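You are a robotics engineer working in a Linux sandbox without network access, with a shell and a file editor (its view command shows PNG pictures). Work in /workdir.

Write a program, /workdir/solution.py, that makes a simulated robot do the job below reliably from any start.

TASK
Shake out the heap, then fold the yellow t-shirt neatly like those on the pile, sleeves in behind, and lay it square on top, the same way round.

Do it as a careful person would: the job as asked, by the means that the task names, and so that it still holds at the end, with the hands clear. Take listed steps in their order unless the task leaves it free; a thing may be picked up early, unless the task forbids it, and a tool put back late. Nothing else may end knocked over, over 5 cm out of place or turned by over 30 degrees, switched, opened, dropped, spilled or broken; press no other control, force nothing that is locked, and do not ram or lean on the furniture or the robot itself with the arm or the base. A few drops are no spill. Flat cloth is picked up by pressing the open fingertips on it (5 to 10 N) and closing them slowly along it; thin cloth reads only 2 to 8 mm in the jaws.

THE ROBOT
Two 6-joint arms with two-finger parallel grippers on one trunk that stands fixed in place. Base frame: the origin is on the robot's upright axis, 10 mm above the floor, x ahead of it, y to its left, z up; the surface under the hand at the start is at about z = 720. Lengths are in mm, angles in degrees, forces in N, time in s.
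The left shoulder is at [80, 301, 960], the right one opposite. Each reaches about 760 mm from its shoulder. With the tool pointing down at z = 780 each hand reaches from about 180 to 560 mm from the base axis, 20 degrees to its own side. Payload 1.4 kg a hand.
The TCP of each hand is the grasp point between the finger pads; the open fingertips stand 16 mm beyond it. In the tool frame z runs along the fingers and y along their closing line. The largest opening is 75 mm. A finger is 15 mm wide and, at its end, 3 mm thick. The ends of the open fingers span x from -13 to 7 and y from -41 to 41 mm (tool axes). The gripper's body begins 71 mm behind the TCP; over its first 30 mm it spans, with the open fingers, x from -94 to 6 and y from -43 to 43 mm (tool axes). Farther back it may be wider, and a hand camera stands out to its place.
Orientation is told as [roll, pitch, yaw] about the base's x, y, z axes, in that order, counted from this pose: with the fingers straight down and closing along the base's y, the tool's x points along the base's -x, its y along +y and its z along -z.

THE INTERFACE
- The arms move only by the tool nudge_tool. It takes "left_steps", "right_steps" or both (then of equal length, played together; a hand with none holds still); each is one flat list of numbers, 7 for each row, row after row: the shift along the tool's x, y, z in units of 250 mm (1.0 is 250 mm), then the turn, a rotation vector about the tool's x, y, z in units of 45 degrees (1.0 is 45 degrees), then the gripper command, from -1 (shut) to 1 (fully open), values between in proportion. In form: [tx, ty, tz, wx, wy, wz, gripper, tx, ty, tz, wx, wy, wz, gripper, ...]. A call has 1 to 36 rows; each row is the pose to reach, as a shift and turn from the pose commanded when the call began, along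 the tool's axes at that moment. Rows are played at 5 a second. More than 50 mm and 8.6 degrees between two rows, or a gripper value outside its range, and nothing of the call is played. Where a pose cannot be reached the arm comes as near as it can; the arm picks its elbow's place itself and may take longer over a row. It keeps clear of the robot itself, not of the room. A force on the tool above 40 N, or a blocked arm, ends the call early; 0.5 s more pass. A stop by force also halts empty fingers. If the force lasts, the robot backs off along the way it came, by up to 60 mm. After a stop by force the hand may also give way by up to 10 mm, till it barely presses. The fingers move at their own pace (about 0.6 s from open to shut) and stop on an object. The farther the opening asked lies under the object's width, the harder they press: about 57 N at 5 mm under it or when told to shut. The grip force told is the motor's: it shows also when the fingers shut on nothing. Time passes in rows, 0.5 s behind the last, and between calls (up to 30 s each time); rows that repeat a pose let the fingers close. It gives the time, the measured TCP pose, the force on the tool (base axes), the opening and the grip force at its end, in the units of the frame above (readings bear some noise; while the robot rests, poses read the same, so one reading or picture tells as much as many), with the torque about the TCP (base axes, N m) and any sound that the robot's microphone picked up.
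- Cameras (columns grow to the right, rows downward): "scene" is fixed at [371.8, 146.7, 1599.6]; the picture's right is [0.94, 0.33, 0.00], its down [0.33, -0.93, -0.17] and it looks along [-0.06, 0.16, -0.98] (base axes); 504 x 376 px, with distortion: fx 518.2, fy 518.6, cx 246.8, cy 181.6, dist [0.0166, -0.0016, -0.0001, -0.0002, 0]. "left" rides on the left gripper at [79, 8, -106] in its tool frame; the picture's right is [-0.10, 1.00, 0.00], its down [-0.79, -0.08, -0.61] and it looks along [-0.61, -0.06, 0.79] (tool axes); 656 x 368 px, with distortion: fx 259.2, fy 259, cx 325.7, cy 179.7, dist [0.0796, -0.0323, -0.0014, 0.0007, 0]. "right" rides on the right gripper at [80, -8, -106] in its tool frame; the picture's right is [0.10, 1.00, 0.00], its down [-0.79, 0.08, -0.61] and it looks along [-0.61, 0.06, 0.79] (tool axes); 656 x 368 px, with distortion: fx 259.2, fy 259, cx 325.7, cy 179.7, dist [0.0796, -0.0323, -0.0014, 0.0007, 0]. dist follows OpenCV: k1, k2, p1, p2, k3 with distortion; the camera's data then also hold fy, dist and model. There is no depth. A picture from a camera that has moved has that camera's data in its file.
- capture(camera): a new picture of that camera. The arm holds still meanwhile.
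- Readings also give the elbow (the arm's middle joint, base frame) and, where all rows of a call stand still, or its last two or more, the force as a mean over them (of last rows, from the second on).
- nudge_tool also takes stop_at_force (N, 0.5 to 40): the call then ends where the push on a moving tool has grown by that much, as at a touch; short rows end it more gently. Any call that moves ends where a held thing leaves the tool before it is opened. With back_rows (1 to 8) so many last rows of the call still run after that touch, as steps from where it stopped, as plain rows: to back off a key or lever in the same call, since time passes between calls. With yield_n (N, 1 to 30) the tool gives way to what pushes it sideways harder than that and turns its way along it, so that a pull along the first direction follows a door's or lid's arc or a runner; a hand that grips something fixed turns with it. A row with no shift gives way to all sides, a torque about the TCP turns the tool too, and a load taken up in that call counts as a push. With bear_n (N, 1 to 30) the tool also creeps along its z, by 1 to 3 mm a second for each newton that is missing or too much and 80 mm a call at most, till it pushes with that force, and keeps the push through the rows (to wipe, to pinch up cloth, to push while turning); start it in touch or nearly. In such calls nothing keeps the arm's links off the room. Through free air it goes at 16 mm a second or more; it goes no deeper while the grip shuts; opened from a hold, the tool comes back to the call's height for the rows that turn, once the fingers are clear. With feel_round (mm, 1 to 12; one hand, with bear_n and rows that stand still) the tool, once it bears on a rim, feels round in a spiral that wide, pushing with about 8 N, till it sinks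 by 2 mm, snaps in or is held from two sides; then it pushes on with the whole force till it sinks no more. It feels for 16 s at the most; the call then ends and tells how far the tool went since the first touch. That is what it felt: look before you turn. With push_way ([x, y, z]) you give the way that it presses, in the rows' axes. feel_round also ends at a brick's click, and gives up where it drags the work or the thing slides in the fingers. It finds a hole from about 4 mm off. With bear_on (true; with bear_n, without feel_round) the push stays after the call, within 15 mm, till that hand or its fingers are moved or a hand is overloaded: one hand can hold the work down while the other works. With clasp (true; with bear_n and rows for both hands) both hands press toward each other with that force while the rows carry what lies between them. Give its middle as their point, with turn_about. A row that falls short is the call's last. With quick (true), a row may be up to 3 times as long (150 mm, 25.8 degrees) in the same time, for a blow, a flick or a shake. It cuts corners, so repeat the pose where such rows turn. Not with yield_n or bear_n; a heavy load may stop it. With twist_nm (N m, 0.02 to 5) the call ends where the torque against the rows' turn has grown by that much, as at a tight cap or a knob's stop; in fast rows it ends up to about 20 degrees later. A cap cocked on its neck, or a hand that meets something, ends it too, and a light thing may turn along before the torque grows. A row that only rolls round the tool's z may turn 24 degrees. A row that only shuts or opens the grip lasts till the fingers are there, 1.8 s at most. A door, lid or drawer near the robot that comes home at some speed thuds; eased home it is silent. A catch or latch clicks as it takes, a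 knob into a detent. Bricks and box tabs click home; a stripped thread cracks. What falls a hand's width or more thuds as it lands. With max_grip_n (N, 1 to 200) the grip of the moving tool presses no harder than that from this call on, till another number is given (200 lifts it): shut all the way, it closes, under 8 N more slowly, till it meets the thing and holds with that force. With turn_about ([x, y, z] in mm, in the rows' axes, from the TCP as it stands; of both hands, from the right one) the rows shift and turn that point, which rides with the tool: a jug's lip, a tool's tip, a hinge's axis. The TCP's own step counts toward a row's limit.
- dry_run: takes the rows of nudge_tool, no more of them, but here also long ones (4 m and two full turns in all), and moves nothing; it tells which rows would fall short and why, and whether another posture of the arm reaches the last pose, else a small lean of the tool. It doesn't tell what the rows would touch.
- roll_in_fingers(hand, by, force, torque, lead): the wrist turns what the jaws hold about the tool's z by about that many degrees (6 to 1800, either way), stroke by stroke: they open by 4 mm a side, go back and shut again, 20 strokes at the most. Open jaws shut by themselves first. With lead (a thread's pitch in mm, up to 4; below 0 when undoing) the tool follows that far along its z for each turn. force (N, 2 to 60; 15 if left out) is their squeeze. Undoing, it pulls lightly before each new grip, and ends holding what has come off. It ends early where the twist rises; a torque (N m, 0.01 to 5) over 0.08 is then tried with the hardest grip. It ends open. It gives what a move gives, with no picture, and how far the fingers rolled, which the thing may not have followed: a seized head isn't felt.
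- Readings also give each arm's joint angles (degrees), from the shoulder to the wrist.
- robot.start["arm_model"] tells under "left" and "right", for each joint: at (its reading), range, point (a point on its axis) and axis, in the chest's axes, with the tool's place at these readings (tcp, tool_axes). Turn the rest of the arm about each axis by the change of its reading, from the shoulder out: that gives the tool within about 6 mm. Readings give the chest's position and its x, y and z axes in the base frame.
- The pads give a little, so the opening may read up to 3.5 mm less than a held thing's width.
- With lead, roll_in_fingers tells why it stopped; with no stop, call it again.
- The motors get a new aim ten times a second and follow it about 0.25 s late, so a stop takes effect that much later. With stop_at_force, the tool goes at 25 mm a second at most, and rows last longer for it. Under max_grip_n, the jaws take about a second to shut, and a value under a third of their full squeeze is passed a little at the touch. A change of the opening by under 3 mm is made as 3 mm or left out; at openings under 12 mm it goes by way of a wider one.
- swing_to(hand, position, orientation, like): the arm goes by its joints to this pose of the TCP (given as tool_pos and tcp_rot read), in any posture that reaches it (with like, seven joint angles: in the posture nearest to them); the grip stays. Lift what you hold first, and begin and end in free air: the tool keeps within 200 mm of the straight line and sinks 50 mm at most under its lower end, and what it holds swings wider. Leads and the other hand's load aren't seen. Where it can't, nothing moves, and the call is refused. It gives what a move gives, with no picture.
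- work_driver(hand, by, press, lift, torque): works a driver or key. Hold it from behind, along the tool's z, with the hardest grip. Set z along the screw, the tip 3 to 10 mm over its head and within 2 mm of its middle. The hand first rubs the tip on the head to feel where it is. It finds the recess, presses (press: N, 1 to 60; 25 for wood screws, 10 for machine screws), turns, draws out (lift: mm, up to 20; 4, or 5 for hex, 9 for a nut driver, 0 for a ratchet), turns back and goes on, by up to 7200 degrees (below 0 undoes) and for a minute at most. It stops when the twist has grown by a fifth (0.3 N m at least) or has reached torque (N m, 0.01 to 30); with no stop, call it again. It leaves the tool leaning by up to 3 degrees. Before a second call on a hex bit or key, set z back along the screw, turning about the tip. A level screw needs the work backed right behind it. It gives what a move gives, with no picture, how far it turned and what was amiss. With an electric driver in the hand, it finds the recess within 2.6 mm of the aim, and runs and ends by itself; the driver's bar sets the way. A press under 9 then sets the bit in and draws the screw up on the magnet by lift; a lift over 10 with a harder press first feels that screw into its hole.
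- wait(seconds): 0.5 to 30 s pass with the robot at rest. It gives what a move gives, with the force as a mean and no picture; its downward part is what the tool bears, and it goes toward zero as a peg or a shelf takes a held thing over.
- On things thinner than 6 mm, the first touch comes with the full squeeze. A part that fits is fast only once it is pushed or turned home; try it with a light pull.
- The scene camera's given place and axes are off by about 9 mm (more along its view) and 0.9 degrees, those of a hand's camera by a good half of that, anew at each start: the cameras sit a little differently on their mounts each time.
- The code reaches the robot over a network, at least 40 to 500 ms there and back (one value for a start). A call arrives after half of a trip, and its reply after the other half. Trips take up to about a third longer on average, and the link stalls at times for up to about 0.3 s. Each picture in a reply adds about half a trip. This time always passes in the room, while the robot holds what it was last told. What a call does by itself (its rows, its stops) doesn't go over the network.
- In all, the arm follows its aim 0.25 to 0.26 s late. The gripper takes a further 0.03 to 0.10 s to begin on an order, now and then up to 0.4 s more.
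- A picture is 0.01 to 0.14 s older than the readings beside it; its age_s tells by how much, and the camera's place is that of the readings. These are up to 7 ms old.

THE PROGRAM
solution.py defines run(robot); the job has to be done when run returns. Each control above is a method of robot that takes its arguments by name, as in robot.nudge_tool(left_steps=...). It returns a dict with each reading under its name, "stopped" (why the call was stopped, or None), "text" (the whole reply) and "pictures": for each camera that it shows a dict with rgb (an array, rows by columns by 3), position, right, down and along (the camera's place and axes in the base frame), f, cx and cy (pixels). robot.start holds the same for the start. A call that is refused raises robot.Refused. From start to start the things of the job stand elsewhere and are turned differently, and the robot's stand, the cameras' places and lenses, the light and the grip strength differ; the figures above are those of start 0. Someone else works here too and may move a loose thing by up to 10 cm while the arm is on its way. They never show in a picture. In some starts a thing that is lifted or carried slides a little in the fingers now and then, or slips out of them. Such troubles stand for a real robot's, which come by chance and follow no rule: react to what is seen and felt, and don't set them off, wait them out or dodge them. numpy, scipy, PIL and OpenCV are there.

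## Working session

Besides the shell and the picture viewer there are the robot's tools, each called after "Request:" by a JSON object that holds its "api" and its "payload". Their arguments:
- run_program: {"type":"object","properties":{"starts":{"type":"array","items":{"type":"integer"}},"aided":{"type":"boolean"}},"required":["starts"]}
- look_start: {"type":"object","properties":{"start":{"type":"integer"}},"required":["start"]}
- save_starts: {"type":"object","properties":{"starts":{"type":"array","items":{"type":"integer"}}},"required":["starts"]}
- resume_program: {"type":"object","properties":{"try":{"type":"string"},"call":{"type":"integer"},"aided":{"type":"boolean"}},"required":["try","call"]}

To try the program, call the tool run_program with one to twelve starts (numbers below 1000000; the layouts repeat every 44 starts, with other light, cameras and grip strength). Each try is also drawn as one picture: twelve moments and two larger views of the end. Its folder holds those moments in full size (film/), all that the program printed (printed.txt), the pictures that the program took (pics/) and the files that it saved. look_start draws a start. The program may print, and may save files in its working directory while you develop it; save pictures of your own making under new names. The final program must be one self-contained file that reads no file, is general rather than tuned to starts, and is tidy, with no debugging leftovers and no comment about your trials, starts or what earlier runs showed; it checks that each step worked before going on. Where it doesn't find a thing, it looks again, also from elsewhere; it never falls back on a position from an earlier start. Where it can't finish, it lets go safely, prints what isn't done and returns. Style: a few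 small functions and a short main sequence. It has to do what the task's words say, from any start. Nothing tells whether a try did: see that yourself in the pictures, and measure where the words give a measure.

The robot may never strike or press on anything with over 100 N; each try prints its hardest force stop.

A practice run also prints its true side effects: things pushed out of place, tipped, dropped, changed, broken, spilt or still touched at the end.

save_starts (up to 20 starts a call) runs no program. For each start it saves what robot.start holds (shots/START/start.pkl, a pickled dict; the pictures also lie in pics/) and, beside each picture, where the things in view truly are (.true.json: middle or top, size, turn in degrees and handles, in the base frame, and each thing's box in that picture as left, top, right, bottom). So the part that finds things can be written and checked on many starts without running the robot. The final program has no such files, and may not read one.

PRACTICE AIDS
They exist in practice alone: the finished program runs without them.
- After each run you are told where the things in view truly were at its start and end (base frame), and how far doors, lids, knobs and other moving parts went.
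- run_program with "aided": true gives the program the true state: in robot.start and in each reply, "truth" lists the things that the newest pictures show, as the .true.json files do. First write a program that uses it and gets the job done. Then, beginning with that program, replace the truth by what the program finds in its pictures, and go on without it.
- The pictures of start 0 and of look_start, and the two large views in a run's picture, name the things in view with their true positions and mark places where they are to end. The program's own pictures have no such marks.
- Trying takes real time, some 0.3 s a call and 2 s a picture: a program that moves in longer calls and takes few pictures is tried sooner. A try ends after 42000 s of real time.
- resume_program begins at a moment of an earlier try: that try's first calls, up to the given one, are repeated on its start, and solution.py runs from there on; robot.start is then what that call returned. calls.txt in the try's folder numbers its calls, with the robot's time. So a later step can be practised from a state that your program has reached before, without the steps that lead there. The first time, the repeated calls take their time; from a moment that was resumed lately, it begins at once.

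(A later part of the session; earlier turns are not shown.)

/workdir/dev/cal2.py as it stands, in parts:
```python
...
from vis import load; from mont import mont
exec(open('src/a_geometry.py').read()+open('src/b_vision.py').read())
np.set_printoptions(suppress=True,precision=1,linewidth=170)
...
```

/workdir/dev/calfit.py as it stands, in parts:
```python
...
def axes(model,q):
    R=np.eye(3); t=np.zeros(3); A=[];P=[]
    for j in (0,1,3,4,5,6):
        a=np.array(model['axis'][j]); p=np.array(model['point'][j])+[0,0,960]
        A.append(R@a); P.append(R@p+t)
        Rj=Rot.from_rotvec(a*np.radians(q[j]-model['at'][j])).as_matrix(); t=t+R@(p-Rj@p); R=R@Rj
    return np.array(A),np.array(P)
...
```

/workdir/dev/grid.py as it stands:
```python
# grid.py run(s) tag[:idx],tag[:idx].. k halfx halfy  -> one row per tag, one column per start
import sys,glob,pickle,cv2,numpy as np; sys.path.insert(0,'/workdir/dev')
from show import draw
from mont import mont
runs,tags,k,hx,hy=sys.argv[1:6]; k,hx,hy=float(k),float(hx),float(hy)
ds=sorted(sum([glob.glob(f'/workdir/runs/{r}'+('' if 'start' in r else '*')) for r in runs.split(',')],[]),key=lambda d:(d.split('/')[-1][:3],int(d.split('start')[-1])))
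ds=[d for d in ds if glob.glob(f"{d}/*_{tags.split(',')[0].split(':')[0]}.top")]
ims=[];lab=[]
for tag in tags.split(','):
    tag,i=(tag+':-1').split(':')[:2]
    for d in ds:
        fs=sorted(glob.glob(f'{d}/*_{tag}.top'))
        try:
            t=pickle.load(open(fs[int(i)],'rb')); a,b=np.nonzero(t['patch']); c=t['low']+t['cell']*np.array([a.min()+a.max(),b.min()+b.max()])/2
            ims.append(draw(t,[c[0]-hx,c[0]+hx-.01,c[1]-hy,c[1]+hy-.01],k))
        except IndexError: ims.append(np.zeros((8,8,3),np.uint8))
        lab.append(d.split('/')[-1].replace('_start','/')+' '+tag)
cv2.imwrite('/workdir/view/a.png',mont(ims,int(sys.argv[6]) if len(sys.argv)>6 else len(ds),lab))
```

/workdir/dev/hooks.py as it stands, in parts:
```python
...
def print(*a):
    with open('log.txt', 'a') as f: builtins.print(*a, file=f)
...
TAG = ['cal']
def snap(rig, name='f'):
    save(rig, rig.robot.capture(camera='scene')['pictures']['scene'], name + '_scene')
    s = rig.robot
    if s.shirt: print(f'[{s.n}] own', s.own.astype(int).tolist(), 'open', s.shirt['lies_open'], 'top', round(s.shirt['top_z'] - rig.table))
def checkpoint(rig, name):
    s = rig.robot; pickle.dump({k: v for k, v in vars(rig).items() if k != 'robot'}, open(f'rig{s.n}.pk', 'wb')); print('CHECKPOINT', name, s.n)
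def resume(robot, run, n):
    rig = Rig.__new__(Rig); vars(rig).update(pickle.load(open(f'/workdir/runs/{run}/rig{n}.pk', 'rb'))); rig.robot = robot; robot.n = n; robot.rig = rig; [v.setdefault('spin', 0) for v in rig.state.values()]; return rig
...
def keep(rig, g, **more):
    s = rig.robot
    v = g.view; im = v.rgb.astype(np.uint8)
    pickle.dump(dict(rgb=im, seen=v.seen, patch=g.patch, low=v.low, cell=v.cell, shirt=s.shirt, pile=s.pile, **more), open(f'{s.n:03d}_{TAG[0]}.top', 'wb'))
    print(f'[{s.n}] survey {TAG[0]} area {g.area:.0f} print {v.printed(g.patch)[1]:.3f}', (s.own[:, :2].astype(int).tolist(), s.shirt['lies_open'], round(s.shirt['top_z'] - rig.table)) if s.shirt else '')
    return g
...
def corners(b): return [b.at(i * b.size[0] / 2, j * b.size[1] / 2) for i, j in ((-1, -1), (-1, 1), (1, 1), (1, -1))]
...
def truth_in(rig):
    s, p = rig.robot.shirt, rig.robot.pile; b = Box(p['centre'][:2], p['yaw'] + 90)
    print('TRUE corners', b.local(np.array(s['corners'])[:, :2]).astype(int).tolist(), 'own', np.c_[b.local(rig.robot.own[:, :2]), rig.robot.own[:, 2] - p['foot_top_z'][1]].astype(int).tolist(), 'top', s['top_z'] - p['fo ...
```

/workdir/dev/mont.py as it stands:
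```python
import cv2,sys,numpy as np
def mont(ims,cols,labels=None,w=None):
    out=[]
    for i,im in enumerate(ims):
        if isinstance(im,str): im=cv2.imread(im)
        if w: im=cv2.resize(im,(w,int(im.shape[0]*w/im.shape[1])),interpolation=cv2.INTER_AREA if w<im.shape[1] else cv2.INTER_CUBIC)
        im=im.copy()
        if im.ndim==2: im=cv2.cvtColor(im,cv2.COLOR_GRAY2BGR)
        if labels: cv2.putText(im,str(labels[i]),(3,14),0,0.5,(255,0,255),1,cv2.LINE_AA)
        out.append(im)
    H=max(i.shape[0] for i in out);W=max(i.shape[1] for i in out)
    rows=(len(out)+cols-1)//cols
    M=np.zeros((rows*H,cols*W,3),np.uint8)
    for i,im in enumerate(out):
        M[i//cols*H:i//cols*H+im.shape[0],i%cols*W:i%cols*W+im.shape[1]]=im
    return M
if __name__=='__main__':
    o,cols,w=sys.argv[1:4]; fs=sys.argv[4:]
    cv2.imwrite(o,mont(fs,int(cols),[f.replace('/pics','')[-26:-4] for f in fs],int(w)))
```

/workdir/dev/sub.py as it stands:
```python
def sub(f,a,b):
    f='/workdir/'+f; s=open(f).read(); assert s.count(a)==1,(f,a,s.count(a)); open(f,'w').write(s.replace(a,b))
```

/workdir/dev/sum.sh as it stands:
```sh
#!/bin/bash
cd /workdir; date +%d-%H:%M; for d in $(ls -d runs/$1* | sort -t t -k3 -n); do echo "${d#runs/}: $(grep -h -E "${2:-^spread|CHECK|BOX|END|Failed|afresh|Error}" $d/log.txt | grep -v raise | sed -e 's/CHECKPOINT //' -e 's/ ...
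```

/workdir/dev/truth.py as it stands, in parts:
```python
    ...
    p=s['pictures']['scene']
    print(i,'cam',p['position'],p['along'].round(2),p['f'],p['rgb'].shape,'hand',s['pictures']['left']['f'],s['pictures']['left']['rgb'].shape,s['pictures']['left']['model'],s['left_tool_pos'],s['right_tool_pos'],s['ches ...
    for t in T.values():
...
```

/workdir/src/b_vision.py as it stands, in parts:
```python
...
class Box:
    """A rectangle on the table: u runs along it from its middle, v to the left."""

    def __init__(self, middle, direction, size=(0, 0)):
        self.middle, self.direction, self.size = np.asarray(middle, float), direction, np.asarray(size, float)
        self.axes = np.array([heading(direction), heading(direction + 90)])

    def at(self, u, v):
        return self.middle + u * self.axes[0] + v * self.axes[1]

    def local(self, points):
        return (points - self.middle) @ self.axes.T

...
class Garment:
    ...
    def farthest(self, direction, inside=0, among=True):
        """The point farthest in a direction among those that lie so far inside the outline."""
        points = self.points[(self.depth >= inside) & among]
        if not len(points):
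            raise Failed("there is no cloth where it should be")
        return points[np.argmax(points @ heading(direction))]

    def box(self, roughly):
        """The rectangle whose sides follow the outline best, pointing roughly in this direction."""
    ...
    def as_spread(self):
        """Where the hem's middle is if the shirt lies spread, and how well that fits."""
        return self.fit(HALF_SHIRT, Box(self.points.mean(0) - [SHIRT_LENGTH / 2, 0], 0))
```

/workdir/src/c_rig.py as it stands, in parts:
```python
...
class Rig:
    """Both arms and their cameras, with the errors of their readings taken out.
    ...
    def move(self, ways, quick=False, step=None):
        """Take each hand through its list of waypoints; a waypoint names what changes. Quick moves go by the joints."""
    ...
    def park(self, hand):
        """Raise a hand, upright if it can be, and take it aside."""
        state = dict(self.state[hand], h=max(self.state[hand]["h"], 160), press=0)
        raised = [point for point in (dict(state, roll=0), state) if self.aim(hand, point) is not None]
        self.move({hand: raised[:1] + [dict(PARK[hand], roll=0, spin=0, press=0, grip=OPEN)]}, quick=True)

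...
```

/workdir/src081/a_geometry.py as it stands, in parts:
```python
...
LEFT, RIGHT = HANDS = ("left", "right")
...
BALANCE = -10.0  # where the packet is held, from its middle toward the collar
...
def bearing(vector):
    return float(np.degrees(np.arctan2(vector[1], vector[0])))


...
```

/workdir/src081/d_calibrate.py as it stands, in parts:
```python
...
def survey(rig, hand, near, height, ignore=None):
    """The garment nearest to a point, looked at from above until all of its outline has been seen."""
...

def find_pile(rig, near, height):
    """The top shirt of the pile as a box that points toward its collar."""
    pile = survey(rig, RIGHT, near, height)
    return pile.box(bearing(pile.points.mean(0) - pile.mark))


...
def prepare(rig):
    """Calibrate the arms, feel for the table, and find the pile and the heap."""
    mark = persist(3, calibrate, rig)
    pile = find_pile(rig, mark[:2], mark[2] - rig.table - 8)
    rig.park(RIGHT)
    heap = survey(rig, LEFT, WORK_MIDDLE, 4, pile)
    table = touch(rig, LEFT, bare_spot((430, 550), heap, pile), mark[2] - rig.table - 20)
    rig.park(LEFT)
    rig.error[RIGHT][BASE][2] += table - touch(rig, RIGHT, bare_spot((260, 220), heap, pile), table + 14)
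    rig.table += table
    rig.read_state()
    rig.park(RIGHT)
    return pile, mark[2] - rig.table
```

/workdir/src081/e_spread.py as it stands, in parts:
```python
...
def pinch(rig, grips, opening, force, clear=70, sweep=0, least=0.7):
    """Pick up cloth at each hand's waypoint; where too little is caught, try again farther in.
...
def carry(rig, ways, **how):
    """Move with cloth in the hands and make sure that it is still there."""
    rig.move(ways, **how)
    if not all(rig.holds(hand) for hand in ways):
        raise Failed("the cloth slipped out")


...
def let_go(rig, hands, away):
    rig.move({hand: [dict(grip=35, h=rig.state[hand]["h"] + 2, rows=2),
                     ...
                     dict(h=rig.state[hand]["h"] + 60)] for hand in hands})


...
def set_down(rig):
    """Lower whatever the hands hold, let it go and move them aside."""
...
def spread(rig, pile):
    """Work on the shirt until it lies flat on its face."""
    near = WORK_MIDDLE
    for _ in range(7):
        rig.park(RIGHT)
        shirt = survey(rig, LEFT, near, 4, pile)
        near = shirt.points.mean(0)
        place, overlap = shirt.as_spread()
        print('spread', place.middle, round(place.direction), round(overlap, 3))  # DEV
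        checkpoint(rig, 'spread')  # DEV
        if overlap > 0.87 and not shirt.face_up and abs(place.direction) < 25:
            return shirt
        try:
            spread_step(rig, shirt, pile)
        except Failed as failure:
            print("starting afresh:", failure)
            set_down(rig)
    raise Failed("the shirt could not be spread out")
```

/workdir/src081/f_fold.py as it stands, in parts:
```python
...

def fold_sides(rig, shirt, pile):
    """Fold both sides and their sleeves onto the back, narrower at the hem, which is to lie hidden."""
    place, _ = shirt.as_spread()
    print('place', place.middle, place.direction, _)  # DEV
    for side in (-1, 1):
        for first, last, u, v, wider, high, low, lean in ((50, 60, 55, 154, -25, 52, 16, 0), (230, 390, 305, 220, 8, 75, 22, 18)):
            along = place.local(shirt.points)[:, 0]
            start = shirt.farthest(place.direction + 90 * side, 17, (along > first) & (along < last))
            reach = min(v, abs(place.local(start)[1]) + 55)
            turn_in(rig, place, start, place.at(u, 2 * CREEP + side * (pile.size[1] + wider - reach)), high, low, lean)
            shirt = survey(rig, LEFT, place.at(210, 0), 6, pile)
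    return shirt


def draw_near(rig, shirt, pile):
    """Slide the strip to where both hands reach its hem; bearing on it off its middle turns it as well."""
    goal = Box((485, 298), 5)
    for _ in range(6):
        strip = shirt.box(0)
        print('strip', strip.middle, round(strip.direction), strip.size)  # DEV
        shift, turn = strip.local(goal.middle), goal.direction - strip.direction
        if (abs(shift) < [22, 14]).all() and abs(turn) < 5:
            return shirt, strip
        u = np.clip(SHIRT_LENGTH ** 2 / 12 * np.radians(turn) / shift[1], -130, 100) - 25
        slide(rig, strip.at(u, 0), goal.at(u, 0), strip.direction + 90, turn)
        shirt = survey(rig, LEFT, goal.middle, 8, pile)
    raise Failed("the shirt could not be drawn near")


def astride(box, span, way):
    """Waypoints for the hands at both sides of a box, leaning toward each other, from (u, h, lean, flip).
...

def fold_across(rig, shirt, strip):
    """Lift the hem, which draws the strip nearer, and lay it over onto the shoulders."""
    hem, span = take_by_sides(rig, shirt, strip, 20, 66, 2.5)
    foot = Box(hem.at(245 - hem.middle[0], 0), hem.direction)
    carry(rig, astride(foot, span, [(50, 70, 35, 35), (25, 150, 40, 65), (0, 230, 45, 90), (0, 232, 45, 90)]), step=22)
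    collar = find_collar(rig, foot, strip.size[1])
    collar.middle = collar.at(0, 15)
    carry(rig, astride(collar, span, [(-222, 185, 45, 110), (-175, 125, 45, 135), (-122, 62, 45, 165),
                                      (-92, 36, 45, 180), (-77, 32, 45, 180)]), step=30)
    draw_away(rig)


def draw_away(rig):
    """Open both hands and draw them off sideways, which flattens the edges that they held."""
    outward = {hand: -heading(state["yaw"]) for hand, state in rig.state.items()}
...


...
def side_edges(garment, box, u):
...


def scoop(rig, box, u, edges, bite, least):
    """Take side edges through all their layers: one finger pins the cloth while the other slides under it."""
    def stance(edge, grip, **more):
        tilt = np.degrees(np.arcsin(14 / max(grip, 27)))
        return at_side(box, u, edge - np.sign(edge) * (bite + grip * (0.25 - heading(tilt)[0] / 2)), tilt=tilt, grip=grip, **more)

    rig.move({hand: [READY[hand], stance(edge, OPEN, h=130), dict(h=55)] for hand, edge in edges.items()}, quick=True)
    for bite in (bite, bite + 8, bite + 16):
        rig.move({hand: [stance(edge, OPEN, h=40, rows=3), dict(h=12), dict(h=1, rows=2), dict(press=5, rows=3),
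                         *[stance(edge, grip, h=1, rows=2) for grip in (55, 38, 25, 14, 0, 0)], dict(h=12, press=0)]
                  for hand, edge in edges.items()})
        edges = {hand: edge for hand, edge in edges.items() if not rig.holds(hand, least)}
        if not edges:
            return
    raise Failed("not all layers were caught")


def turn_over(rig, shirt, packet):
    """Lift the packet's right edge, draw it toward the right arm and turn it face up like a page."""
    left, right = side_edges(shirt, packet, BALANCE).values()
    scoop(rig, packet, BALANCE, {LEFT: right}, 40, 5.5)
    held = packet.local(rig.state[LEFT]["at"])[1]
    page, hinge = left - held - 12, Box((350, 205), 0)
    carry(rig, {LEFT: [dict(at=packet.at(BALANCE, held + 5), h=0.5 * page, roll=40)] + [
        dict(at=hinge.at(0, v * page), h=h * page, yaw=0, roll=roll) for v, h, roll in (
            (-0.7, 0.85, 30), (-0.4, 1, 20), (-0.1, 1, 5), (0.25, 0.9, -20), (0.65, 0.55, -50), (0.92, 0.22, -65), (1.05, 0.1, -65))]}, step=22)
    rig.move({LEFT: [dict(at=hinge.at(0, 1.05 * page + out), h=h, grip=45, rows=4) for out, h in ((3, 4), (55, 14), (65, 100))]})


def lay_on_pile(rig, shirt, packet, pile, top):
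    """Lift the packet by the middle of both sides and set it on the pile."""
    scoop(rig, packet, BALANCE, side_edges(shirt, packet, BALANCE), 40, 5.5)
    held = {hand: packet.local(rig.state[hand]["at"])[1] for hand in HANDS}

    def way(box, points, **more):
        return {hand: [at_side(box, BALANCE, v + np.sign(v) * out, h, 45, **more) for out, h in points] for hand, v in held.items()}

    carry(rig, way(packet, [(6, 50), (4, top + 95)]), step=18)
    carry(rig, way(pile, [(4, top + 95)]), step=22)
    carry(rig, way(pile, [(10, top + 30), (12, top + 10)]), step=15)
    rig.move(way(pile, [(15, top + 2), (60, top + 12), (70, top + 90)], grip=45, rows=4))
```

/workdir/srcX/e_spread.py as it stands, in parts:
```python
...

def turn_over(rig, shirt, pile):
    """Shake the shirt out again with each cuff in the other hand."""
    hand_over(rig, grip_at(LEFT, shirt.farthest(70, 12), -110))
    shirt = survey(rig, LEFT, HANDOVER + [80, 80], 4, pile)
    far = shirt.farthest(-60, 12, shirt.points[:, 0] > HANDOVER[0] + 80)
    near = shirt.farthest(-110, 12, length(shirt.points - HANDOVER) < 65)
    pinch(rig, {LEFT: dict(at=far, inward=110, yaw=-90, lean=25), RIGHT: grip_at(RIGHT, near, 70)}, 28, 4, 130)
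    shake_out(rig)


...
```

```bash
cd /workdir && python3 - <<'E'
import sys; sys.path.insert(0,'dev')
from sub import sub
F='src/f_fold.py'
sub(F,'''def fold_sides(rig, shirt, pile):
    """Fold both sides and their sleeves onto the back, narrower at the hem, which is to lie hidden."""
''','''def outermost(shirt, place, side, first, last):
    """Where to take hold of the spread shirt's side edge, between two distances from its hem."""
    along = place.local(shirt.points)[:, 0]
    return shirt.farthest(place.direction + 90 * side, 17, (along > first) & (along < last))


def draw_out_sleeves(rig, shirt, pile):
    """Pull at sleeves that lie bunched or tucked under."""
    for side in (-1, -1, 1, 1)[:V('draw', 2, 4)]:
        place, _ = shirt.as_spread()
        cuff = outermost(shirt, place, side, 230, 390)
        print('cuff', place.local(cuff), place.middle, round(place.direction), round(_, 3))  # DEV
        if abs(place.local(cuff)[1]) < 185:
            goal = place.at(300, side * min(215, abs(place.local(cuff)[1]) + 50))
            pinch(rig, {LEFT: dict(at=cuff, inward=place.direction - 90 * side, yaw=place.direction, lean=18)}, 30, 3, 110, sweep=4)
            carry(rig, {LEFT: [dict(h=60), dict(at=goal, h=55), dict(h=14)]}, step=30)
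            let_go(rig, [LEFT], 20 * side * place.axes[1])
            shirt = survey(rig, LEFT, place.at(210, 0), 4, pile)
    return shirt


def fold_sides(rig, shirt, pile):
    """Fold both sides and their sleeves onto the back, narrower at the hem, which is to lie hidden."""
''')
sub(F,'''((50, 60, 55, 154, -25, 52, 16, 0), (230, 390, 305, 220, 8, 75, 22, 18)):
            along = place.local(shirt.points)[:, 0]
            start = shirt.farthest(place.direction + 90 * side, 17, (along > first) & (along < last))
''','''((50, 60, 55, 154, V('hem', -5, 10), 46, 16, 0), (230, 390, 305, 220, 24, 72, 22, 18)):
            start = outermost(shirt, place, side, first, last)
''')
sub(F,'return shirt, strip\n','return shirt\n')
sub(F,'''def fold_across(rig, shirt, strip):
    """Lift the hem, which draws the strip nearer, and lay it over onto the shoulders."""
''','''def fold_across(rig, shirt, pile):
    """Lift the hem, which draws the strip nearer, and lay it over onto the shoulders."""
    strip = shirt.box(0)
''')
sub(F,'''    collar.middle = collar.at(0, 15)
    carry(rig, astride(collar, span, [''','''    collar.middle = collar.at(0, V('bias', 5, 12))
    carry(rig, astride(collar, span + 10, [''')
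sub(F,'''    draw_away(rig)

''','''    draw_away(rig)
    rig.park(RIGHT)
    return survey(rig, LEFT, collar.at(-115, 0), 18, pile)

''')
sub(F,'def scoop(rig, box, u, edges, bite, least):','def scoop(rig, box, u, edges, bite, drag, least):')
sub(F,'grip * (0.25 - heading','grip * (drag - heading')
sub(F,'''def turn_over(rig, shirt, packet):
    """Lift the packet's right edge, draw it toward the right arm and turn it face up like a page."""
''','''def turn_over(rig, shirt, pile):
    """Lift the packet's right edge, draw it toward the right arm and turn it face up like a page."""
    packet = shirt.box(0)
''')
sub(F,'{LEFT: right}, 40, 5.5)',"{LEFT: right}, *V('fbite', (32, 0.35), (26, 0.45)), 5.5)")
sub(F,'''(55, 14), (65, 100))]})
''','''(55, 14), (65, 100))]})
    return survey(rig, LEFT, hinge.at(0, 90), 18, pile)
''')
sub(F,'''def lay_on_pile(rig, shirt, packet, pile, top):
    """Lift the packet by the middle of both sides and set it on the pile."""
    scoop(rig, packet, BALANCE, side_edges(shirt, packet, BALANCE), 40, 5.5)
''','''def lay_on_pile(rig, shirt, pile):
    """Lift the packet by the middle of both sides and set it on the pile."""
    rig.park(LEFT)
    packet, top = shirt.box(0), pile.top
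    pile = find_pile(rig, pile.middle, top)
    scoop(rig, packet, BALANCE, side_edges(shirt, packet, BALANCE), *V('lbite', (32, 0.35), (26, 0.45)), 5.5)
''')
sub(F,'''    carry(rig, way(pile, [(4, top + 95)]), step=22)
    carry(rig, way(pile, [(10, top + 30), (12, top + 10)]), step=15)
    rig.move(way(pile, [(15, top + 2), (60, top + 12), (70, top + 90)], grip=45, rows=4))''','''    goal, trail = Box(pile.at(0, 4), pile.direction), V('trail', 15, 35)
    carry(rig, way(Box(goal.at(trail, 0), goal.direction), [(4, top + 95), (6, top + 70)]), step=22)
    snap(rig, 'over')  # DEV
    carry(rig, way(goal, [(10, top + 22), (12, top + 10)]), step=15)
    rig.move(way(goal, [(15, top + 2), (60, top + 12), (70, top + 90)], grip=40, rows=4))
    rig.park(LEFT)
    return survey(rig, RIGHT, pile.middle, top + 20)''')
D='src/d_calibrate.py'
sub(D,'''def find_pile(rig, near, height):
    """The top shirt of the pile as a box that points toward its collar."""
    pile = survey(rig, RIGHT, near, height)
    return pile.box(bearing(pile.points.mean(0) - pile.mark))
''','''def find_pile(rig, near, top):
    """The top shirt of the pile as a box that points toward its collar."""
    shirt = survey(rig, RIGHT, near, top - 8)
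    pile = shirt.box(bearing(shirt.points.mean(0) - shirt.mark))
    print('pile', pile.middle, round(pile.direction), pile.size, round(top), pile.local(shirt.mark)); rig.pb = (pile.middle, pile.direction, pile.size); rig.ph = top  # DEV
    return Box(pile.middle, pile.direction, pile.size, top)
''')
sub(D,'find_pile(rig, mark[:2], mark[2] - rig.table - 8)','find_pile(rig, mark[:2], mark[2] - rig.table)')
sub(D,'''    rig.table += table
''','''    rig.table += table
    pile.top -= table
''')
sub(D,'return pile, mark[2] - rig.table','return pile')
sub(D,'mark[2] - rig.table - 20','pile.top - 20')
sub('src/b_vision.py','''size=(0, 0)):
        self.middle, self.direction, self.size = np.asarray(middle, float), direction, np.asarray(size, float)''','''size=(0, 0), top=0):
        self.middle, self.direction, self.size, self.top = np.asarray(middle, float), direction, np.asarray(size, float), top''')
E
cat > src/g_main.py <<'E'


# ---------------------------------------------------------------- the job

def run(robot):
    rig = Rig(robot)
    try:
        pile = prepare(rig)
        shirt = spread(rig, pile)
        for step in (draw_out_sleeves, fold_sides, draw_near, fold_across, turn_over, lay_on_pile):
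            shirt = step(rig, shirt, pile)
        rig.park(RIGHT)
    except Failed as failure:
        set_down(rig)
        print("The shirt does not lie neatly folded on the pile:", failure)
E
cat >> dev/hooks.py <<'E'
import zlib
CHOSEN = {}; SEED = ['']
def V(name, *options):
    if name not in CHOSEN:
        CHOSEN[name] = options[np.random.default_rng(zlib.crc32((name + SEED[0]).encode())).integers(len(options))]; print('VAR', name, CHOSEN[name])
    return CHOSEN[name]
E
cat > dev/main.py <<'E'
def stage(rig, name, pile):
    rig.pb = (pile.middle, pile.direction, pile.size); rig.ph = pile.top; checkpoint(rig, name); TAG[0] = name
STAGES = dict(spread=lambda rig, shirt, pile: spread(rig, pile), sleeves=draw_out_sleeves, sides=fold_sides, near=draw_near, across=fold_across, flip=turn_over, lay=lay_on_pile)
def main(robot, at=None):
    order = list(STAGES); shirt = None; SEED[0] = str(robot.start['right_tool_pos'])
    if at:
        rig = resume(robot, *at[:2]); pile = Box(*rig.pb, rig.ph); order = order[order.index(at[2]):order.index(at[3]) + 1]; TAG[0] = 'was'
        if at[2] != 'spread': shirt = survey(rig, LEFT, np.array([420, 340]), 18 if at[2] in ('flip', 'lay') else 6, pile)
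    else:
        rig = Rig(robot); pile = prepare(rig)
    for name in order:
        stage(rig, name, pile); shirt = STAGES[name](rig, shirt, pile)
        if name in ('sides', 'across', 'flip'): b = shirt.box(0); print('BOX', name, b.middle.round(), round(b.direction), b.size.round(), robot.shirt and (robot.shirt['lies_open'], round(robot.shirt['top_z'] - rig.table)))
        if name == 'lay':
            pile = Box(*rig.pb, rig.ph); rig.park(RIGHT); stage(rig, 'end', pile); keep(rig, shirt, polys=[corners(pile)]); b = shirt.box(pile.direction)
            print('END', pile.local(b.middle), round(b.direction - pile.direction), b.size - pile.size, pile.local(shirt.mark))
            if robot.shirt: truth_in(rig)
E
dev/mk2.sh < dev/main.py; tail -3 src/e_spread.py; head -3 src/f_fold.py
```

```text
            print("starting afresh:", failure)
            set_down(rig)
    raise Failed("the shirt could not be spread out")

# ---------------------------------------------------------------- folding
```

Request:
{"api": "run_program", "payload": {"starts": [0,4,5,6,8,9,10,11,14,15,17,19], "aided": true}}

```text
start 0: the program ran to its end; ended at 404 s after 254 calls; force stops 0; side effects: none; picture: runs/082_start0/film.png
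truly, at the start (base frame, mm): yellow t-shirt middle [441.0, 305.0, 752.0], its own corners (two of the hem, then the upper outer ends) [[438.0, 384.0, 722.0], [445.0, 312.0, 722.0], [341.0, 258.0, 721.0], [519.0, 358.0, 721.0]], the middle of its top edge [416.0, 222.0, 725.0], 20% lying open; folded yellow t-shirt middle [356.0, -78.0, 752.0], turned -105.0 degrees; folded yellow t-shirt middle [366.0, -79.0, 730.0], turned -108.0 degrees
truly, at the end (base frame, mm): yellow t-shirt middle [342.0, -66.0, 776.0], its own corners (two of the hem, then the upper outer ends) [[426.0, -20.0, 775.0], [356.0, -176.0, 773.0], [377.0, -50.0, 773.0], [378.0, -98.0, 775.0]], the middle of its top edge [441.0, -107.0, 764.0], 29% lying open
CRASH

start 4: the program ran to its end; ended at 349 s after 198 calls; force stops 0; side effects: none; picture: runs/082_start4/film.png
truly, at the start (base frame, mm): yellow t-shirt middle [438.0, 285.0, 759.0], its own corners (two of the hem, then the upper outer ends) [[433.0, 364.0, 729.0], [442.0, 292.0, 729.0], [340.0, 235.0, 728.0], [514.0, 340.0, 728.0]], the middle of its top edge [416.0, 201.0, 732.0], 20% lying open; folded yellow t-shirt middle [342.0, -133.0, 758.0], turned -87.0 degrees; folded yellow t-shirt middle [353.0, -128.0, 737.0], turned -90.0 degrees
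truly, at the end (base frame, mm): yellow t-shirt middle [354.0, 324.0, 739.0], its own corners (two of the hem, then the upper outer ends) [[197.0, 512.0, 745.0], [257.0, 258.0, 729.0], [381.0, 190.0, 728.0], [258.0, 216.0, 754.0]], the middle of its top edge [402.0, 357.0, 759.0], 40% lying open; folded yellow t-shirt middle [342.0, -133.0, 758.0], turned -87.0 degrees; folded yellow t-shirt middle [353.0, -128.0, 737.0], turned -90.0 degrees
CRASH

start 5: the program ran to its end; ended at 377 s after 248 calls; force stops 0; side effects: none; picture: runs/082_start5/film.png
truly, at the start (base frame, mm): yellow t-shirt middle [407.0, 230.0, 769.0], its own corners (two of the hem, then the upper outer ends) [[403.0, 309.0, 739.0], [412.0, 237.0, 739.0], [309.0, 182.0, 739.0], [484.0, 285.0, 739.0]], the middle of its top edge [384.0, 147.0, 743.0], 20% lying open; folded yellow t-shirt middle [347.0, -103.0, 769.0], turned -89.0 degrees; folded yellow t-shirt middle [357.0, -99.0, 748.0], turned -91.0 degrees
truly, at the end (base frame, mm): yellow t-shirt middle [336.0, -98.0, 792.0], its own corners (two of the hem, then the upper outer ends) [[415.0, -29.0, 786.0], [379.0, -209.0, 762.0], [365.0, -124.0, 793.0], [372.0, -133.0, 797.0]], the middle of its top edge [445.0, -91.0, 781.0], 31% lying open; folded yellow t-shirt middle [347.0, -103.0, 769.0], turned -89.0 degrees

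start 6: the program ran to its end; ended at 390 s after 227 calls; force stops 0; side effects: none; picture: runs/082_start6/film.png
truly, at the start (base frame, mm): yellow t-shirt middle [460.0, 333.0, 769.0], its own corners (two of the hem, then the upper outer ends) [[453.0, 412.0, 739.0], [464.0, 340.0, 739.0], [363.0, 282.0, 738.0], [535.0, 390.0, 738.0]], the middle of its top edge [439.0, 249.0, 742.0], 20% lying open; folded yellow t-shirt middle [385.0, -64.0, 769.0], turned -95.0 degrees; folded yellow t-shirt middle [395.0, -67.0, 747.0], turned -97.0 degrees
truly, at the end (base frame, mm): yellow t-shirt middle [367.0, -92.0, 793.0], its own corners (two of the hem, then the upper outer ends) [[444.0, 1.0, 794.0], [422.0, -169.0, 788.0], [395.0, -84.0, 791.0], [358.0, -142.0, 796.0]], the middle of its top edge [481.0, -108.0, 781.0], 29% lying open

start 8: the program ran to its end; ended at 392 s after 259 calls; force stops 0; side effects: none; picture: runs/082_start8/film.png
truly, at the start (base frame, mm): yellow t-shirt middle [431.0, 269.0, 753.0], its own corners (two of the hem, then the upper outer ends) [[432.0, 349.0, 723.0], [436.0, 276.0, 722.0], [330.0, 226.0, 722.0], [512.0, 319.0, 722.0]], the middle of its top edge [404.0, 187.0, 726.0], 20% lying open; folded yellow t-shirt middle [322.0, -106.0, 752.0], turned -67.0 degrees; folded yellow t-shirt middle [329.0, -102.0, 731.0], turned -69.0 degrees
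truly, at the end (base frame, mm): yellow t-shirt middle [301.0, -120.0, 779.0], its own corners (two of the hem, then the upper outer ends) [[351.0, -6.0, 782.0], [374.0, -187.0, 755.0], [318.0, -127.0, 767.0], [296.0, -145.0, 777.0]], the middle of its top edge [407.0, -74.0, 764.0], 29% lying open; folded yellow t-shirt middle [322.0, -106.0, 752.0], turned -67.0 degrees

start 9: the program ran to its end; ended at 286 s after 189 calls; force stops 0; side effects: none; picture: runs/082_start9/film.png
truly, at the start (base frame, mm): yellow t-shirt middle [476.0, 313.0, 764.0], its own corners (two of the hem, then the upper outer ends) [[478.0, 234.0, 733.0], [472.0, 306.0, 733.0], [576.0, 358.0, 733.0], [397.0, 261.0, 733.0]], the middle of its top edge [502.0, 396.0, 737.0], 20% lying open; folded yellow t-shirt middle [403.0, -84.0, 763.0], turned -103.0 degrees; folded yellow t-shirt middle [413.0, -87.0, 742.0], turned -106.0 degrees
truly, at the end (base frame, mm): yellow t-shirt middle [477.0, 435.0, 740.0], its own corners (two of the hem, then the upper outer ends) [[268.0, 419.0, 744.0], [271.0, 449.0, 749.0], [551.0, 546.0, 762.0], [573.0, 439.0, 740.0]], the middle of its top edge [671.0, 402.0, 734.0], 59% lying open
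CRASH

start 10: the program ran to its end; ended at 384 s after 214 calls; force stops 0; side effects: none; picture: runs/082_start10/film.png
truly, at the start (base frame, mm): yellow t-shirt middle [459.0, 261.0, 766.0], its own corners (two of the hem, then the upper outer ends) [[460.0, 182.0, 735.0], [454.0, 254.0, 735.0], [559.0, 306.0, 735.0], [380.0, 210.0, 735.0]], the middle of its top edge [485.0, 344.0, 739.0], 20% lying open; folded yellow t-shirt middle [380.0, -83.0, 765.0], turned -59.0 degrees; folded yellow t-shirt middle [385.0, -78.0, 744.0], turned -62.0 degrees
truly, at the end (base frame, mm): yellow t-shirt middle [370.0, -88.0, 790.0], its own corners (two of the hem, then the upper outer ends) [[381.0, 19.0, 785.0], [475.0, -136.0, 770.0], [415.0, -108.0, 793.0], [403.0, -100.0, 789.0]], the middle of its top edge [456.0, -35.0, 777.0], 30% lying open

start 11: the program ran to its end; ended at 394 s after 249 calls; force stops 0; side effects: none; picture: runs/082_start11/film.png
truly, at the start (base frame, mm): yellow t-shirt middle [403.0, 302.0, 754.0], its own corners (two of the hem, then the upper outer ends) [[399.0, 381.0, 724.0], [408.0, 309.0, 723.0], [305.0, 252.0, 723.0], [480.0, 357.0, 723.0]], the middle of its top edge [381.0, 218.0, 727.0], 20% lying open; folded yellow t-shirt middle [312.0, -91.0, 753.0], turned -94.0 degrees; folded yellow t-shirt middle [322.0, -92.0, 732.0], turned -97.0 degrees; laundry basket middle [651.0, 4.0, 765.0], turned -94.0 degrees
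truly, at the end (base frame, mm): yellow t-shirt middle [301.0, -99.0, 778.0], its own corners (two of the hem, then the upper outer ends) [[360.0, -48.0, 775.0], [358.0, -199.0, 764.0], [315.0, -122.0, 771.0], [319.0, -136.0, 786.0]], the middle of its top edge [403.0, -105.0, 765.0], 29% lying open

start 14: the program ran to its end; ended at 291 s after 193 calls; force stops 0; side effects: none; picture: runs/082_start14/film.png
truly, at the start (base frame, mm): yellow t-shirt middle [369.0, 302.0, 754.0], its own corners (two of the hem, then the upper outer ends) [[376.0, 223.0, 724.0], [365.0, 295.0, 723.0], [466.0, 354.0, 723.0], [294.0, 245.0, 723.0]], the middle of its top edge [389.0, 387.0, 727.0], 20% lying open; folded yellow t-shirt middle [344.0, -106.0, 753.0], turned -87.0 degrees; folded yellow t-shirt middle [354.0, -102.0, 732.0], turned -90.0 degrees
truly, at the end (base frame, mm): yellow t-shirt middle [477.0, 301.0, 732.0], its own corners (two of the hem, then the upper outer ends) [[279.0, 294.0, 743.0], [307.0, 358.0, 755.0], [560.0, 310.0, 743.0], [565.0, 331.0, 729.0]], the middle of its top edge [657.0, 341.0, 724.0], 49% lying open; folded yellow t-shirt middle [344.0, -106.0, 753.0], turned -87.0 degrees
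CRASH

start 15: the program ran to its end; ended at 301 s after 201 calls; force stops 0; side effects: none; picture: runs/082_start15/film.png
truly, at the start (base frame, mm): yellow t-shirt middle [413.0, 278.0, 755.0], its own corners (two of the hem, then the upper outer ends) [[410.0, 357.0, 725.0], [418.0, 284.0, 725.0], [314.0, 230.0, 724.0], [491.0, 331.0, 724.0]], the middle of its top edge [389.0, 194.0, 728.0], 20% lying open; folded yellow t-shirt middle [303.0, -72.0, 755.0], turned -107.0 degrees; folded yellow t-shirt middle [313.0, -71.0, 733.0], turned -110.0 degrees
truly, at the end (base frame, mm): yellow t-shirt middle [444.0, 458.0, 730.0], its own corners (two of the hem, then the upper outer ends) [[500.0, 207.0, 725.0], [332.0, 410.0, 730.0], [493.0, 703.0, 748.0], [290.0, 330.0, 737.0]], the middle of its top edge [353.0, 579.0, 725.0], 57% lying open; laundry basket middle [661.0, -35.0, 766.0], turned -92.0 degrees; folded yellow t-shirt middle [313.0, -71.0, 733.0], turned -110.0 degrees; folded yellow t-shirt middle [303.0, -72.0, 755.0], turned -107.0 degrees
CRASH

start 17: the program ran to its end; ended at 398 s after 245 calls; force stops 0; side effects: none; picture: runs/082_start17/film.png
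truly, at the start (base frame, mm): yellow t-shirt middle [433.0, 193.0, 757.0], its own corners (two of the hem, then the upper outer ends) [[430.0, 272.0, 726.0], [438.0, 199.0, 726.0], [334.0, 146.0, 726.0], [511.0, 245.0, 726.0]], the middle of its top edge [409.0, 109.0, 730.0], 20% lying open; folded yellow t-shirt middle [351.0, -211.0, 756.0], turned -79.0 degrees; folded yellow t-shirt middle [362.0, -199.0, 735.0], turned -82.0 degrees
truly, at the end (base frame, mm): yellow t-shirt middle [337.0, -219.0, 779.0], its own corners (two of the hem, then the upper outer ends) [[390.0, -121.0, 776.0], [422.0, -298.0, 745.0], [353.0, -269.0, 777.0], [346.0, -244.0, 785.0]], the middle of its top edge [437.0, -216.0, 768.0], 30% lying open; folded yellow t-shirt middle [351.0, -211.0, 756.0], turned -79.0 degrees; folded yellow t-shirt middle [362.0, -199.0, 735.0], turned -82.0 degrees

start 19: the program ran to its end; ended at 443 s after 237 calls; force stops 0; side effects: none; picture: runs/082_start19/film.png
truly, at the start (base frame, mm): yellow t-shirt middle [468.0, 332.0, 754.0], its own corners (two of the hem, then the upper outer ends) [[472.0, 253.0, 724.0], [464.0, 325.0, 724.0], [567.0, 381.0, 723.0], [391.0, 278.0, 723.0]], the middle of its top edge [492.0, 416.0, 727.0], 20% lying open; folded yellow t-shirt middle [382.0, -12.0, 753.0], turned -74.0 degrees; folded yellow t-shirt middle [391.0, -1.0, 732.0], turned -76.0 degrees
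truly, at the end (base frame, mm): yellow t-shirt middle [359.0, 13.0, 773.0], its own corners (two of the hem, then the upper outer ends) [[316.0, 141.0, 728.0], [447.0, -76.0, 765.0], [406.0, -2.0, 774.0], [393.0, -18.0, 779.0]], the middle of its top edge [446.0, 48.0, 765.0], 30% lying open
CRASH
```

```bash
cd /workdir && W=90 dev/sum.sh 082 '^spread|VAR|BOX|Failed|afresh|Error'; python3 dev/grid.py 082 spread,sleeves,sides,across,flip,end 3.4 240 240 12
```

```text
04-11:36
082_start0: spread [385.2 131.5] -339 0.114;spread [253.7 427. ] 7 0.671;spread [190.5 438.2] 5 0.651;spread [248.8 425.9] 0 0.931;VAR draw 4;VAR hem 10;BOX sides [439. 445.] 3 [406. 184.] (0.51, 43);VAR bias 12;BOX across [374. 300.] 6 [229. 204.] (0.32, 42);VAR fbite (32, 0.35);BOX flip [363. 311.] -6 [216. 202.] (0.3, 43);VAR lbite (26, 0.45);VAR trail 15;Failed: the garment could not be seen whole;
082_start4: spread [156.4 286.9] -307 0.012;spread [259.1 411.9] 11 0.693;starting afresh: left hand out of reach, approached as far as the arm can;spread [169.4 398. ] -42 0.359;spread [110.9 257.6] 32 0.393;spread [230. 362.9] 10 0.344;starting afresh: left hand out of reach, approached as far as the arm can;spread [ 49.1 303.7] 17 0.396;starting afresh: left hand out of reach, approached as far as the arm can;spread [228.3 361.3] 11 0.345;starting afresh: left hand out of reach, approached as far as the arm can;Failed: the shirt could not be spread out;
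082_start5: spread [305.9 166.5] -290 0.196;spread [191.2 424.8] 2 0.688;spread [166.6 408.1] 13 0.629;spread [245.7 426.1] -1 0.944;VAR draw 4;VAR hem 10;BOX sides [445. 441.] 1 [410. 183.] (0.51, 44);VAR bias 12;BOX across [362. 305.] 6 [227. 209.] (0.33, 48);VAR fbite (26, 0.45);BOX flip [361. 315.] -1 [206. 226.] (0.32, 61);VAR lbite (26, 0.45);VAR trail 35;
082_start6: spread [386. 305.5] -394 0.183;spread [249.9 415.7] 10 0.684;spread [180.9 435.7] 8 0.682;spread [252.2 429.8] -2 0.951;VAR draw 4;VAR hem -5;BOX sides [452. 436.] -1 [422. 168.] (0.49, 47);VAR bias 5;BOX across [348. 323.] 3 [224. 187.] (0.29, 53);VAR fbite (32, 0.35);BOX flip [364. 292.] -1 [205. 207.] (0.29, 57);VAR lbite (26, 0.45);VAR trail 35;
082_start8: spread [219.5 340.1] -323 0.03;spread [264.4 409.2] 10 0.695;spread [284.2 465.4] -1 0.663;spread [280.3 431.3] 5 0.648;spread [257. 428.7] -2 0.935;VAR draw 2;VAR hem 10;BOX sides [458. 413.] -4 [411. 186.] (0.5, 58);VAR bias 5;BOX across [359. 314.] 4 [220. 214.] (0.31, 47);VAR fbite (32, 0.35);BOX flip [361. 313.] 0 [211. 219.] (0.32, 48);VAR lbite (32, 0.35);VAR trail 15;
082_start9: spread [271.2 596. ] -73 0.194;spread [253.3 452.7] 4 0.651;spread [252.8 428.2] 8 0.652;spread [246.6 416.2] -3 0.942;VAR draw 4;VAR hem -5;Failed: stopped in row 8 (left hand): the held thing left the tool; the commanded pose is ;
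082_start10: spread [379.1 590.3] -94 0.195;spread [220.3 434.6] 5 0.666;spread [251.2 424.8] -3 0.938;VAR draw 2;VAR hem 10;BOX sides [450. 423.] -4 [408. 190.] (0.52, 46);VAR bias 5;BOX across [369. 289.] 7 [226. 211.] (0.33, 54);VAR fbite (26, 0.45);BOX flip [366. 307.] -1 [206. 241.] (0.33, 54);VAR lbite (26, 0.45);VAR trail 35;
082_start11: spread [ 93.6 333.7] 24 0.152;spread [172.8 403.1] 14 0.67;spread [278.9 480.7] -6 0.612;spread [277.1 446.1] 1 0.578;spread [249.9 417.6] -2 0.952;VAR draw 2;VAR hem -5;BOX sides [448. 417.] -2 [416. 176.] (0.5, 46);VAR bias 5;BOX across [371. 317.] 7 [227. 200.] (0.31, 41);VAR fbite (32, 0.35);BOX flip [355. 303.] -4 [205. 211.] (0.3, 47);VAR lbite (32, 0.35);VAR trail 15;
082_start14: spread [179.5 366.5] 29 0.113;spread [252.7 440.4] 4 0.641;spread [251.9 434. ] -5 0.934;VAR draw 2;VAR hem 10;BOX sides [453. 427.] -6 [423. 205.] (0.57, 34);Failed: the shirt could not be drawn near;
082_start15: spread [696.2 99.5] -192 0.187;spread [238.7 430.8] 7 0.713;spread [179.2 443.8] 3 0.671;spread [240. 422.6] 3 0.832;spread [242. 425.5] 0 0.827;spread [141.5 471.9] 5 0.52;spread [124.5 494.8] -1 0.492;Failed: the shirt could not be spread out;
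082_start17: spread [362.9 130.4] -277 0.185;spread [252.9 425.5] 9 0.684;spread [213.9 445.2] 4 0.649;spread [252.7 427. ] -2 0.933;VAR draw 2;VAR hem 10;BOX sides [452. 425.] -4 [417. 184.] (0.52, 39);VAR bias 5;BOX across [351. 322.] 4 [226. 204.] (0.32, 53);VAR fbite (26, 0.45);BOX flip [359. 304.] 0 [210. 239.] (0.34, 49);VAR lbite (26, 0.45);VAR trail 15;
082_start19: spread [ 84.5 568.5] -369 0.027;spread [185.9 462.9] 2 0.611;spread [239.9 431.8] -11 0.929;VAR draw 4;VAR hem 10;BOX sides [438. 407.] -10 [403. 184.] (0.5, 43);VAR bias 12;BOX across [350. 344.] 0 [231. 217.] (0.35, 55);VAR fbite (32, 0.35);BOX flip [356. 311.] -3 [216. 228.] (0.34, 47);VAR lbite (26, 0.45);VAR trail 15;Failed: the garment could not be seen whole;
```

View /workdir/view/a.png

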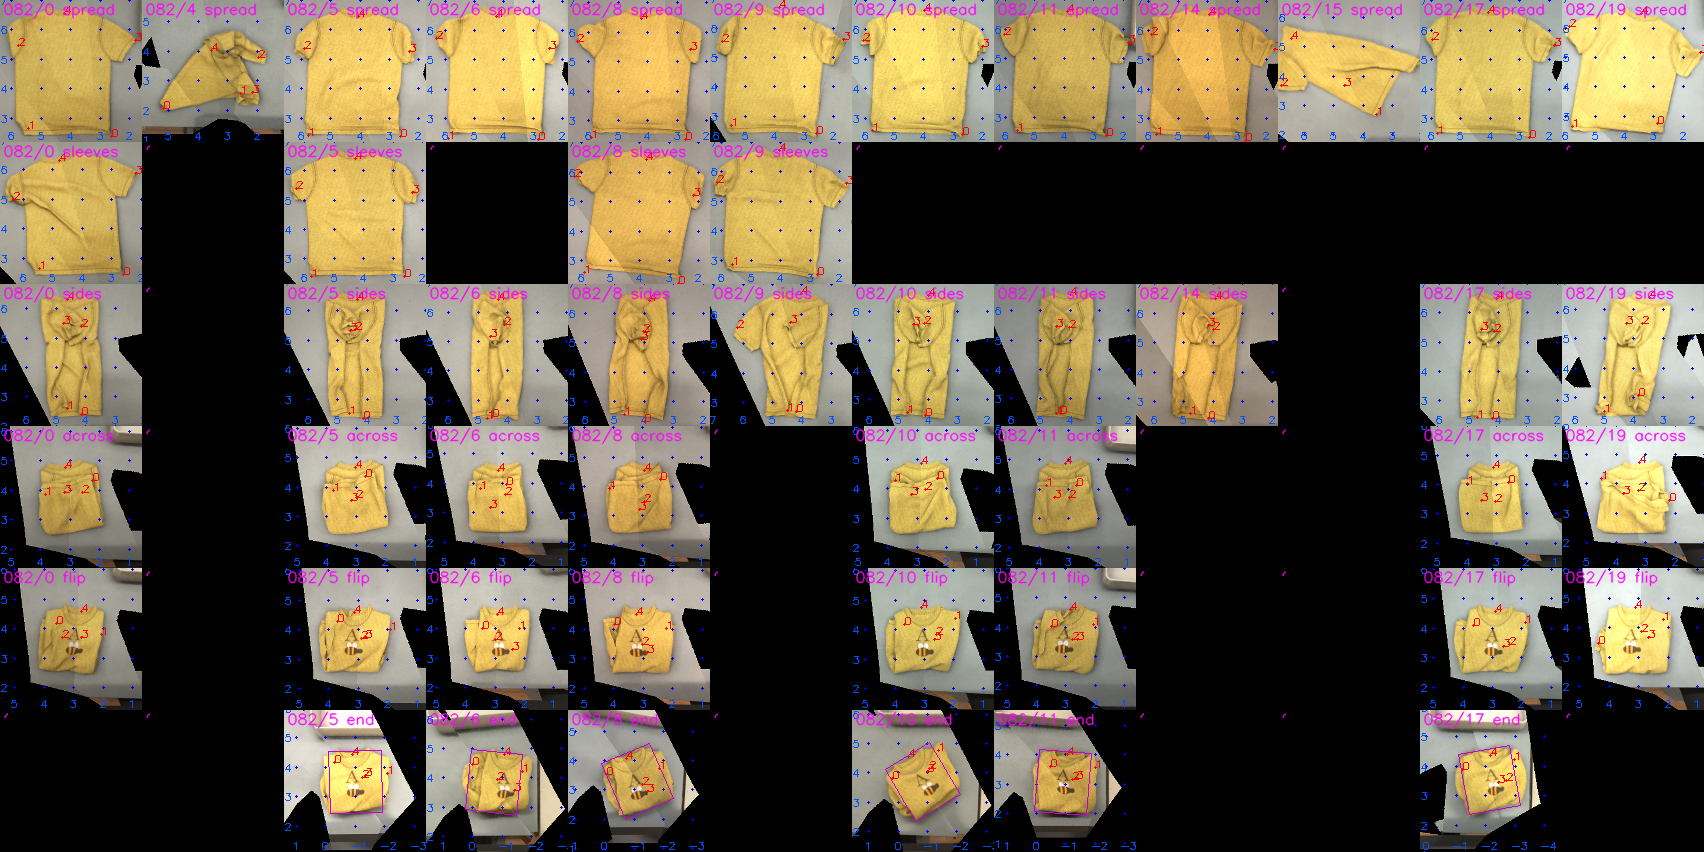

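```bash
cd /workdir && cat dev/seq.py | head -5; sed -n '/CHECKPOINT spread/,$p' runs/082_start4/log.txt | cut -c1-210 | head -42; python3 dev/seq.py 082 spread 4,15,9,8,11 7 2.8
```

```text
# seq.py run tags starts ncols k [box]: one row per start
import sys,glob,pickle,cv2,numpy as np; sys.path.insert(0,'/workdir/dev')
from show import draw; from mont import mont
run,tags,starts,n,k=sys.argv[1:6]; n=int(n); box=[float(v) for v in sys.argv[6:10]] or (180,720,100,740)
ims=[];lab=[]
CHECKPOINT spread 82
[83 t=118 w=89] R [ 291 -482  241] l10 e[ 1 -2 -1] g74.9 
[84 t=121 w=90] L [456 402 343] l-18 e[ 1 -2 -4] g74.6 
[86 t=123 w=92] L [468 277 348] l-18 e[0 1 2] g74.6 
[88 t=125 w=94] L [441 153 346] l-18 e[ 0  1 -1] g74.6 
[89] survey spread area 29560 print 0.000 ([[433, 364], [442, 292], [340, 235], [514, 340], [416, 201]], 0.2, 115)
spread [156.4 286.9] -307 0.012
CHECKPOINT spread 89
opened False 63 79 [336. 226.]
[90 t=130 w=100] L [514 342  42] l19 e[-2  0 -7] g28.3 R [321 220  28] l25 e[ -1  -9 -22] g28.1 
[91 t=135 w=199] L [515 341  10] l20 e[-1 -1 -5] g2.3 R [323 229  14] l26 e[ 1 -1 -3] g4.4 
[92 t=138 w=276] L [421 537 437] l60 e[ 1 -3 -1] g2.3 R [417 183 427] l66 e[ -3   3 -13] g4.4 
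[93 t=140 w=315] L [422 634 436] l60 e[ 2 -6 -3] g2.3 R [418 182 429] l67 e[ -2   2 -11] g4.4 
[94 t=144 w=387] L [419 637 432] l59 e[-1 -3 -7] g2.3 R [416 185 432] l67 e[-4  5 -7] g4.4 
[95 t=149 w=479] L [514 691  76] l45 e[-1 -4 -1] g2.3 R [510 241  84] l56 e[-5  5  6] g4.4 
[96 t=151 w=515] L [515 694 132] l45 e[ 0 -2 -5] g35.6 R [511 239 133] l56 e[-4  3 -6] g35.1 
[97 t=154 w=517] R [ 291 -482  241] l10 e[ 1 -2 -1] g74.9 
[98 t=156 w=518] L [470 292 346] l-17 e[ 1 -2  0] g74.9 
[100 t=159 w=520] L [447 168 343] l-18 e[ 0  0 -3] g74.9 
[102 t=162 w=522] L [395 535 347] l-18 e[ 1 -1  0] g74.9 
[104 t=164 w=524] L [449 420 345] l-18 e[-2 -1 -1] g74.9 
[105] survey spread area 106348 print 0.343 ([[237, 558], [305, 258], [546, 257], [522, 693], [483, 469]], 0.7, 37)
spread [259.1 411.9] 11 0.693
CHECKPOINT spread 105
opened True 278 102 [306. 276.]
[106 t=168 w=527] L [520 690  36] l25 e[ -4  -2 -14] g28.6 
[107 t=172 w=575] L [525 693  14] l26 e[ 1  1 -2] g3.4 
[108 t=176 w=648] L [322 206  16] l1 e[2 1 2] g3.4 
[109 t=178 w=690] L [318 207  72] l-0 e[-2  2 -2] g34.8 
[110 t=180 w=704] L [470 300 343] l-18 e[ 1 -3 -3] g74.9 
[112 t=182 w=706] L [451 175 348] l-18 e[1 0 2] g74.9 
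[114 t=185 w=708] L [391 543 342] l-18 e[ 1  1 -4] g74.9 
[115] survey spread area 60472 print 0.000 ([[199, 495], [300, 248], [547, 256], [338, 228], [428, 370]], 0.4, 49)
[116 t=189 w=711] L [545 261 157] l20 e[ -7  11 109] g28.1 R [297 214 149] l27 e[ 2 -2 99] g28.1  left hand out of reach, approached as far as the arm can: row 10 (row 10: the arm would meet the other arm; shor
starting afresh: left hand out of reach, approached as far as the arm can
[119 t=194 w=714] L [544 260 159] l20 e[-1 -1 -2] g49.9 R [297 214 155] l27 e[0 0 2] g50.2 
[120 t=196 w=716] L [228 643 218] l10 e[-3  3 -4] g74.6 
[121 t=199 w=718] R [ 291 -480  242] l10 e[1 0 1] g74.9 
[122 t=201 w=719] R [ 290 -480  242] l10 e[0 0 1] g74.9 
[123 t=203 w=720] L [431 474 342] l-18 e[ 3 -2 -5] g74.6 
[125 t=205 w=722] L [464 351 344] l-18 e[-1 -3 -2] g74.6 
[127 t=208 w=725] L [419 102 346] l-18 e[ 0 -3  0] g74.6 
```

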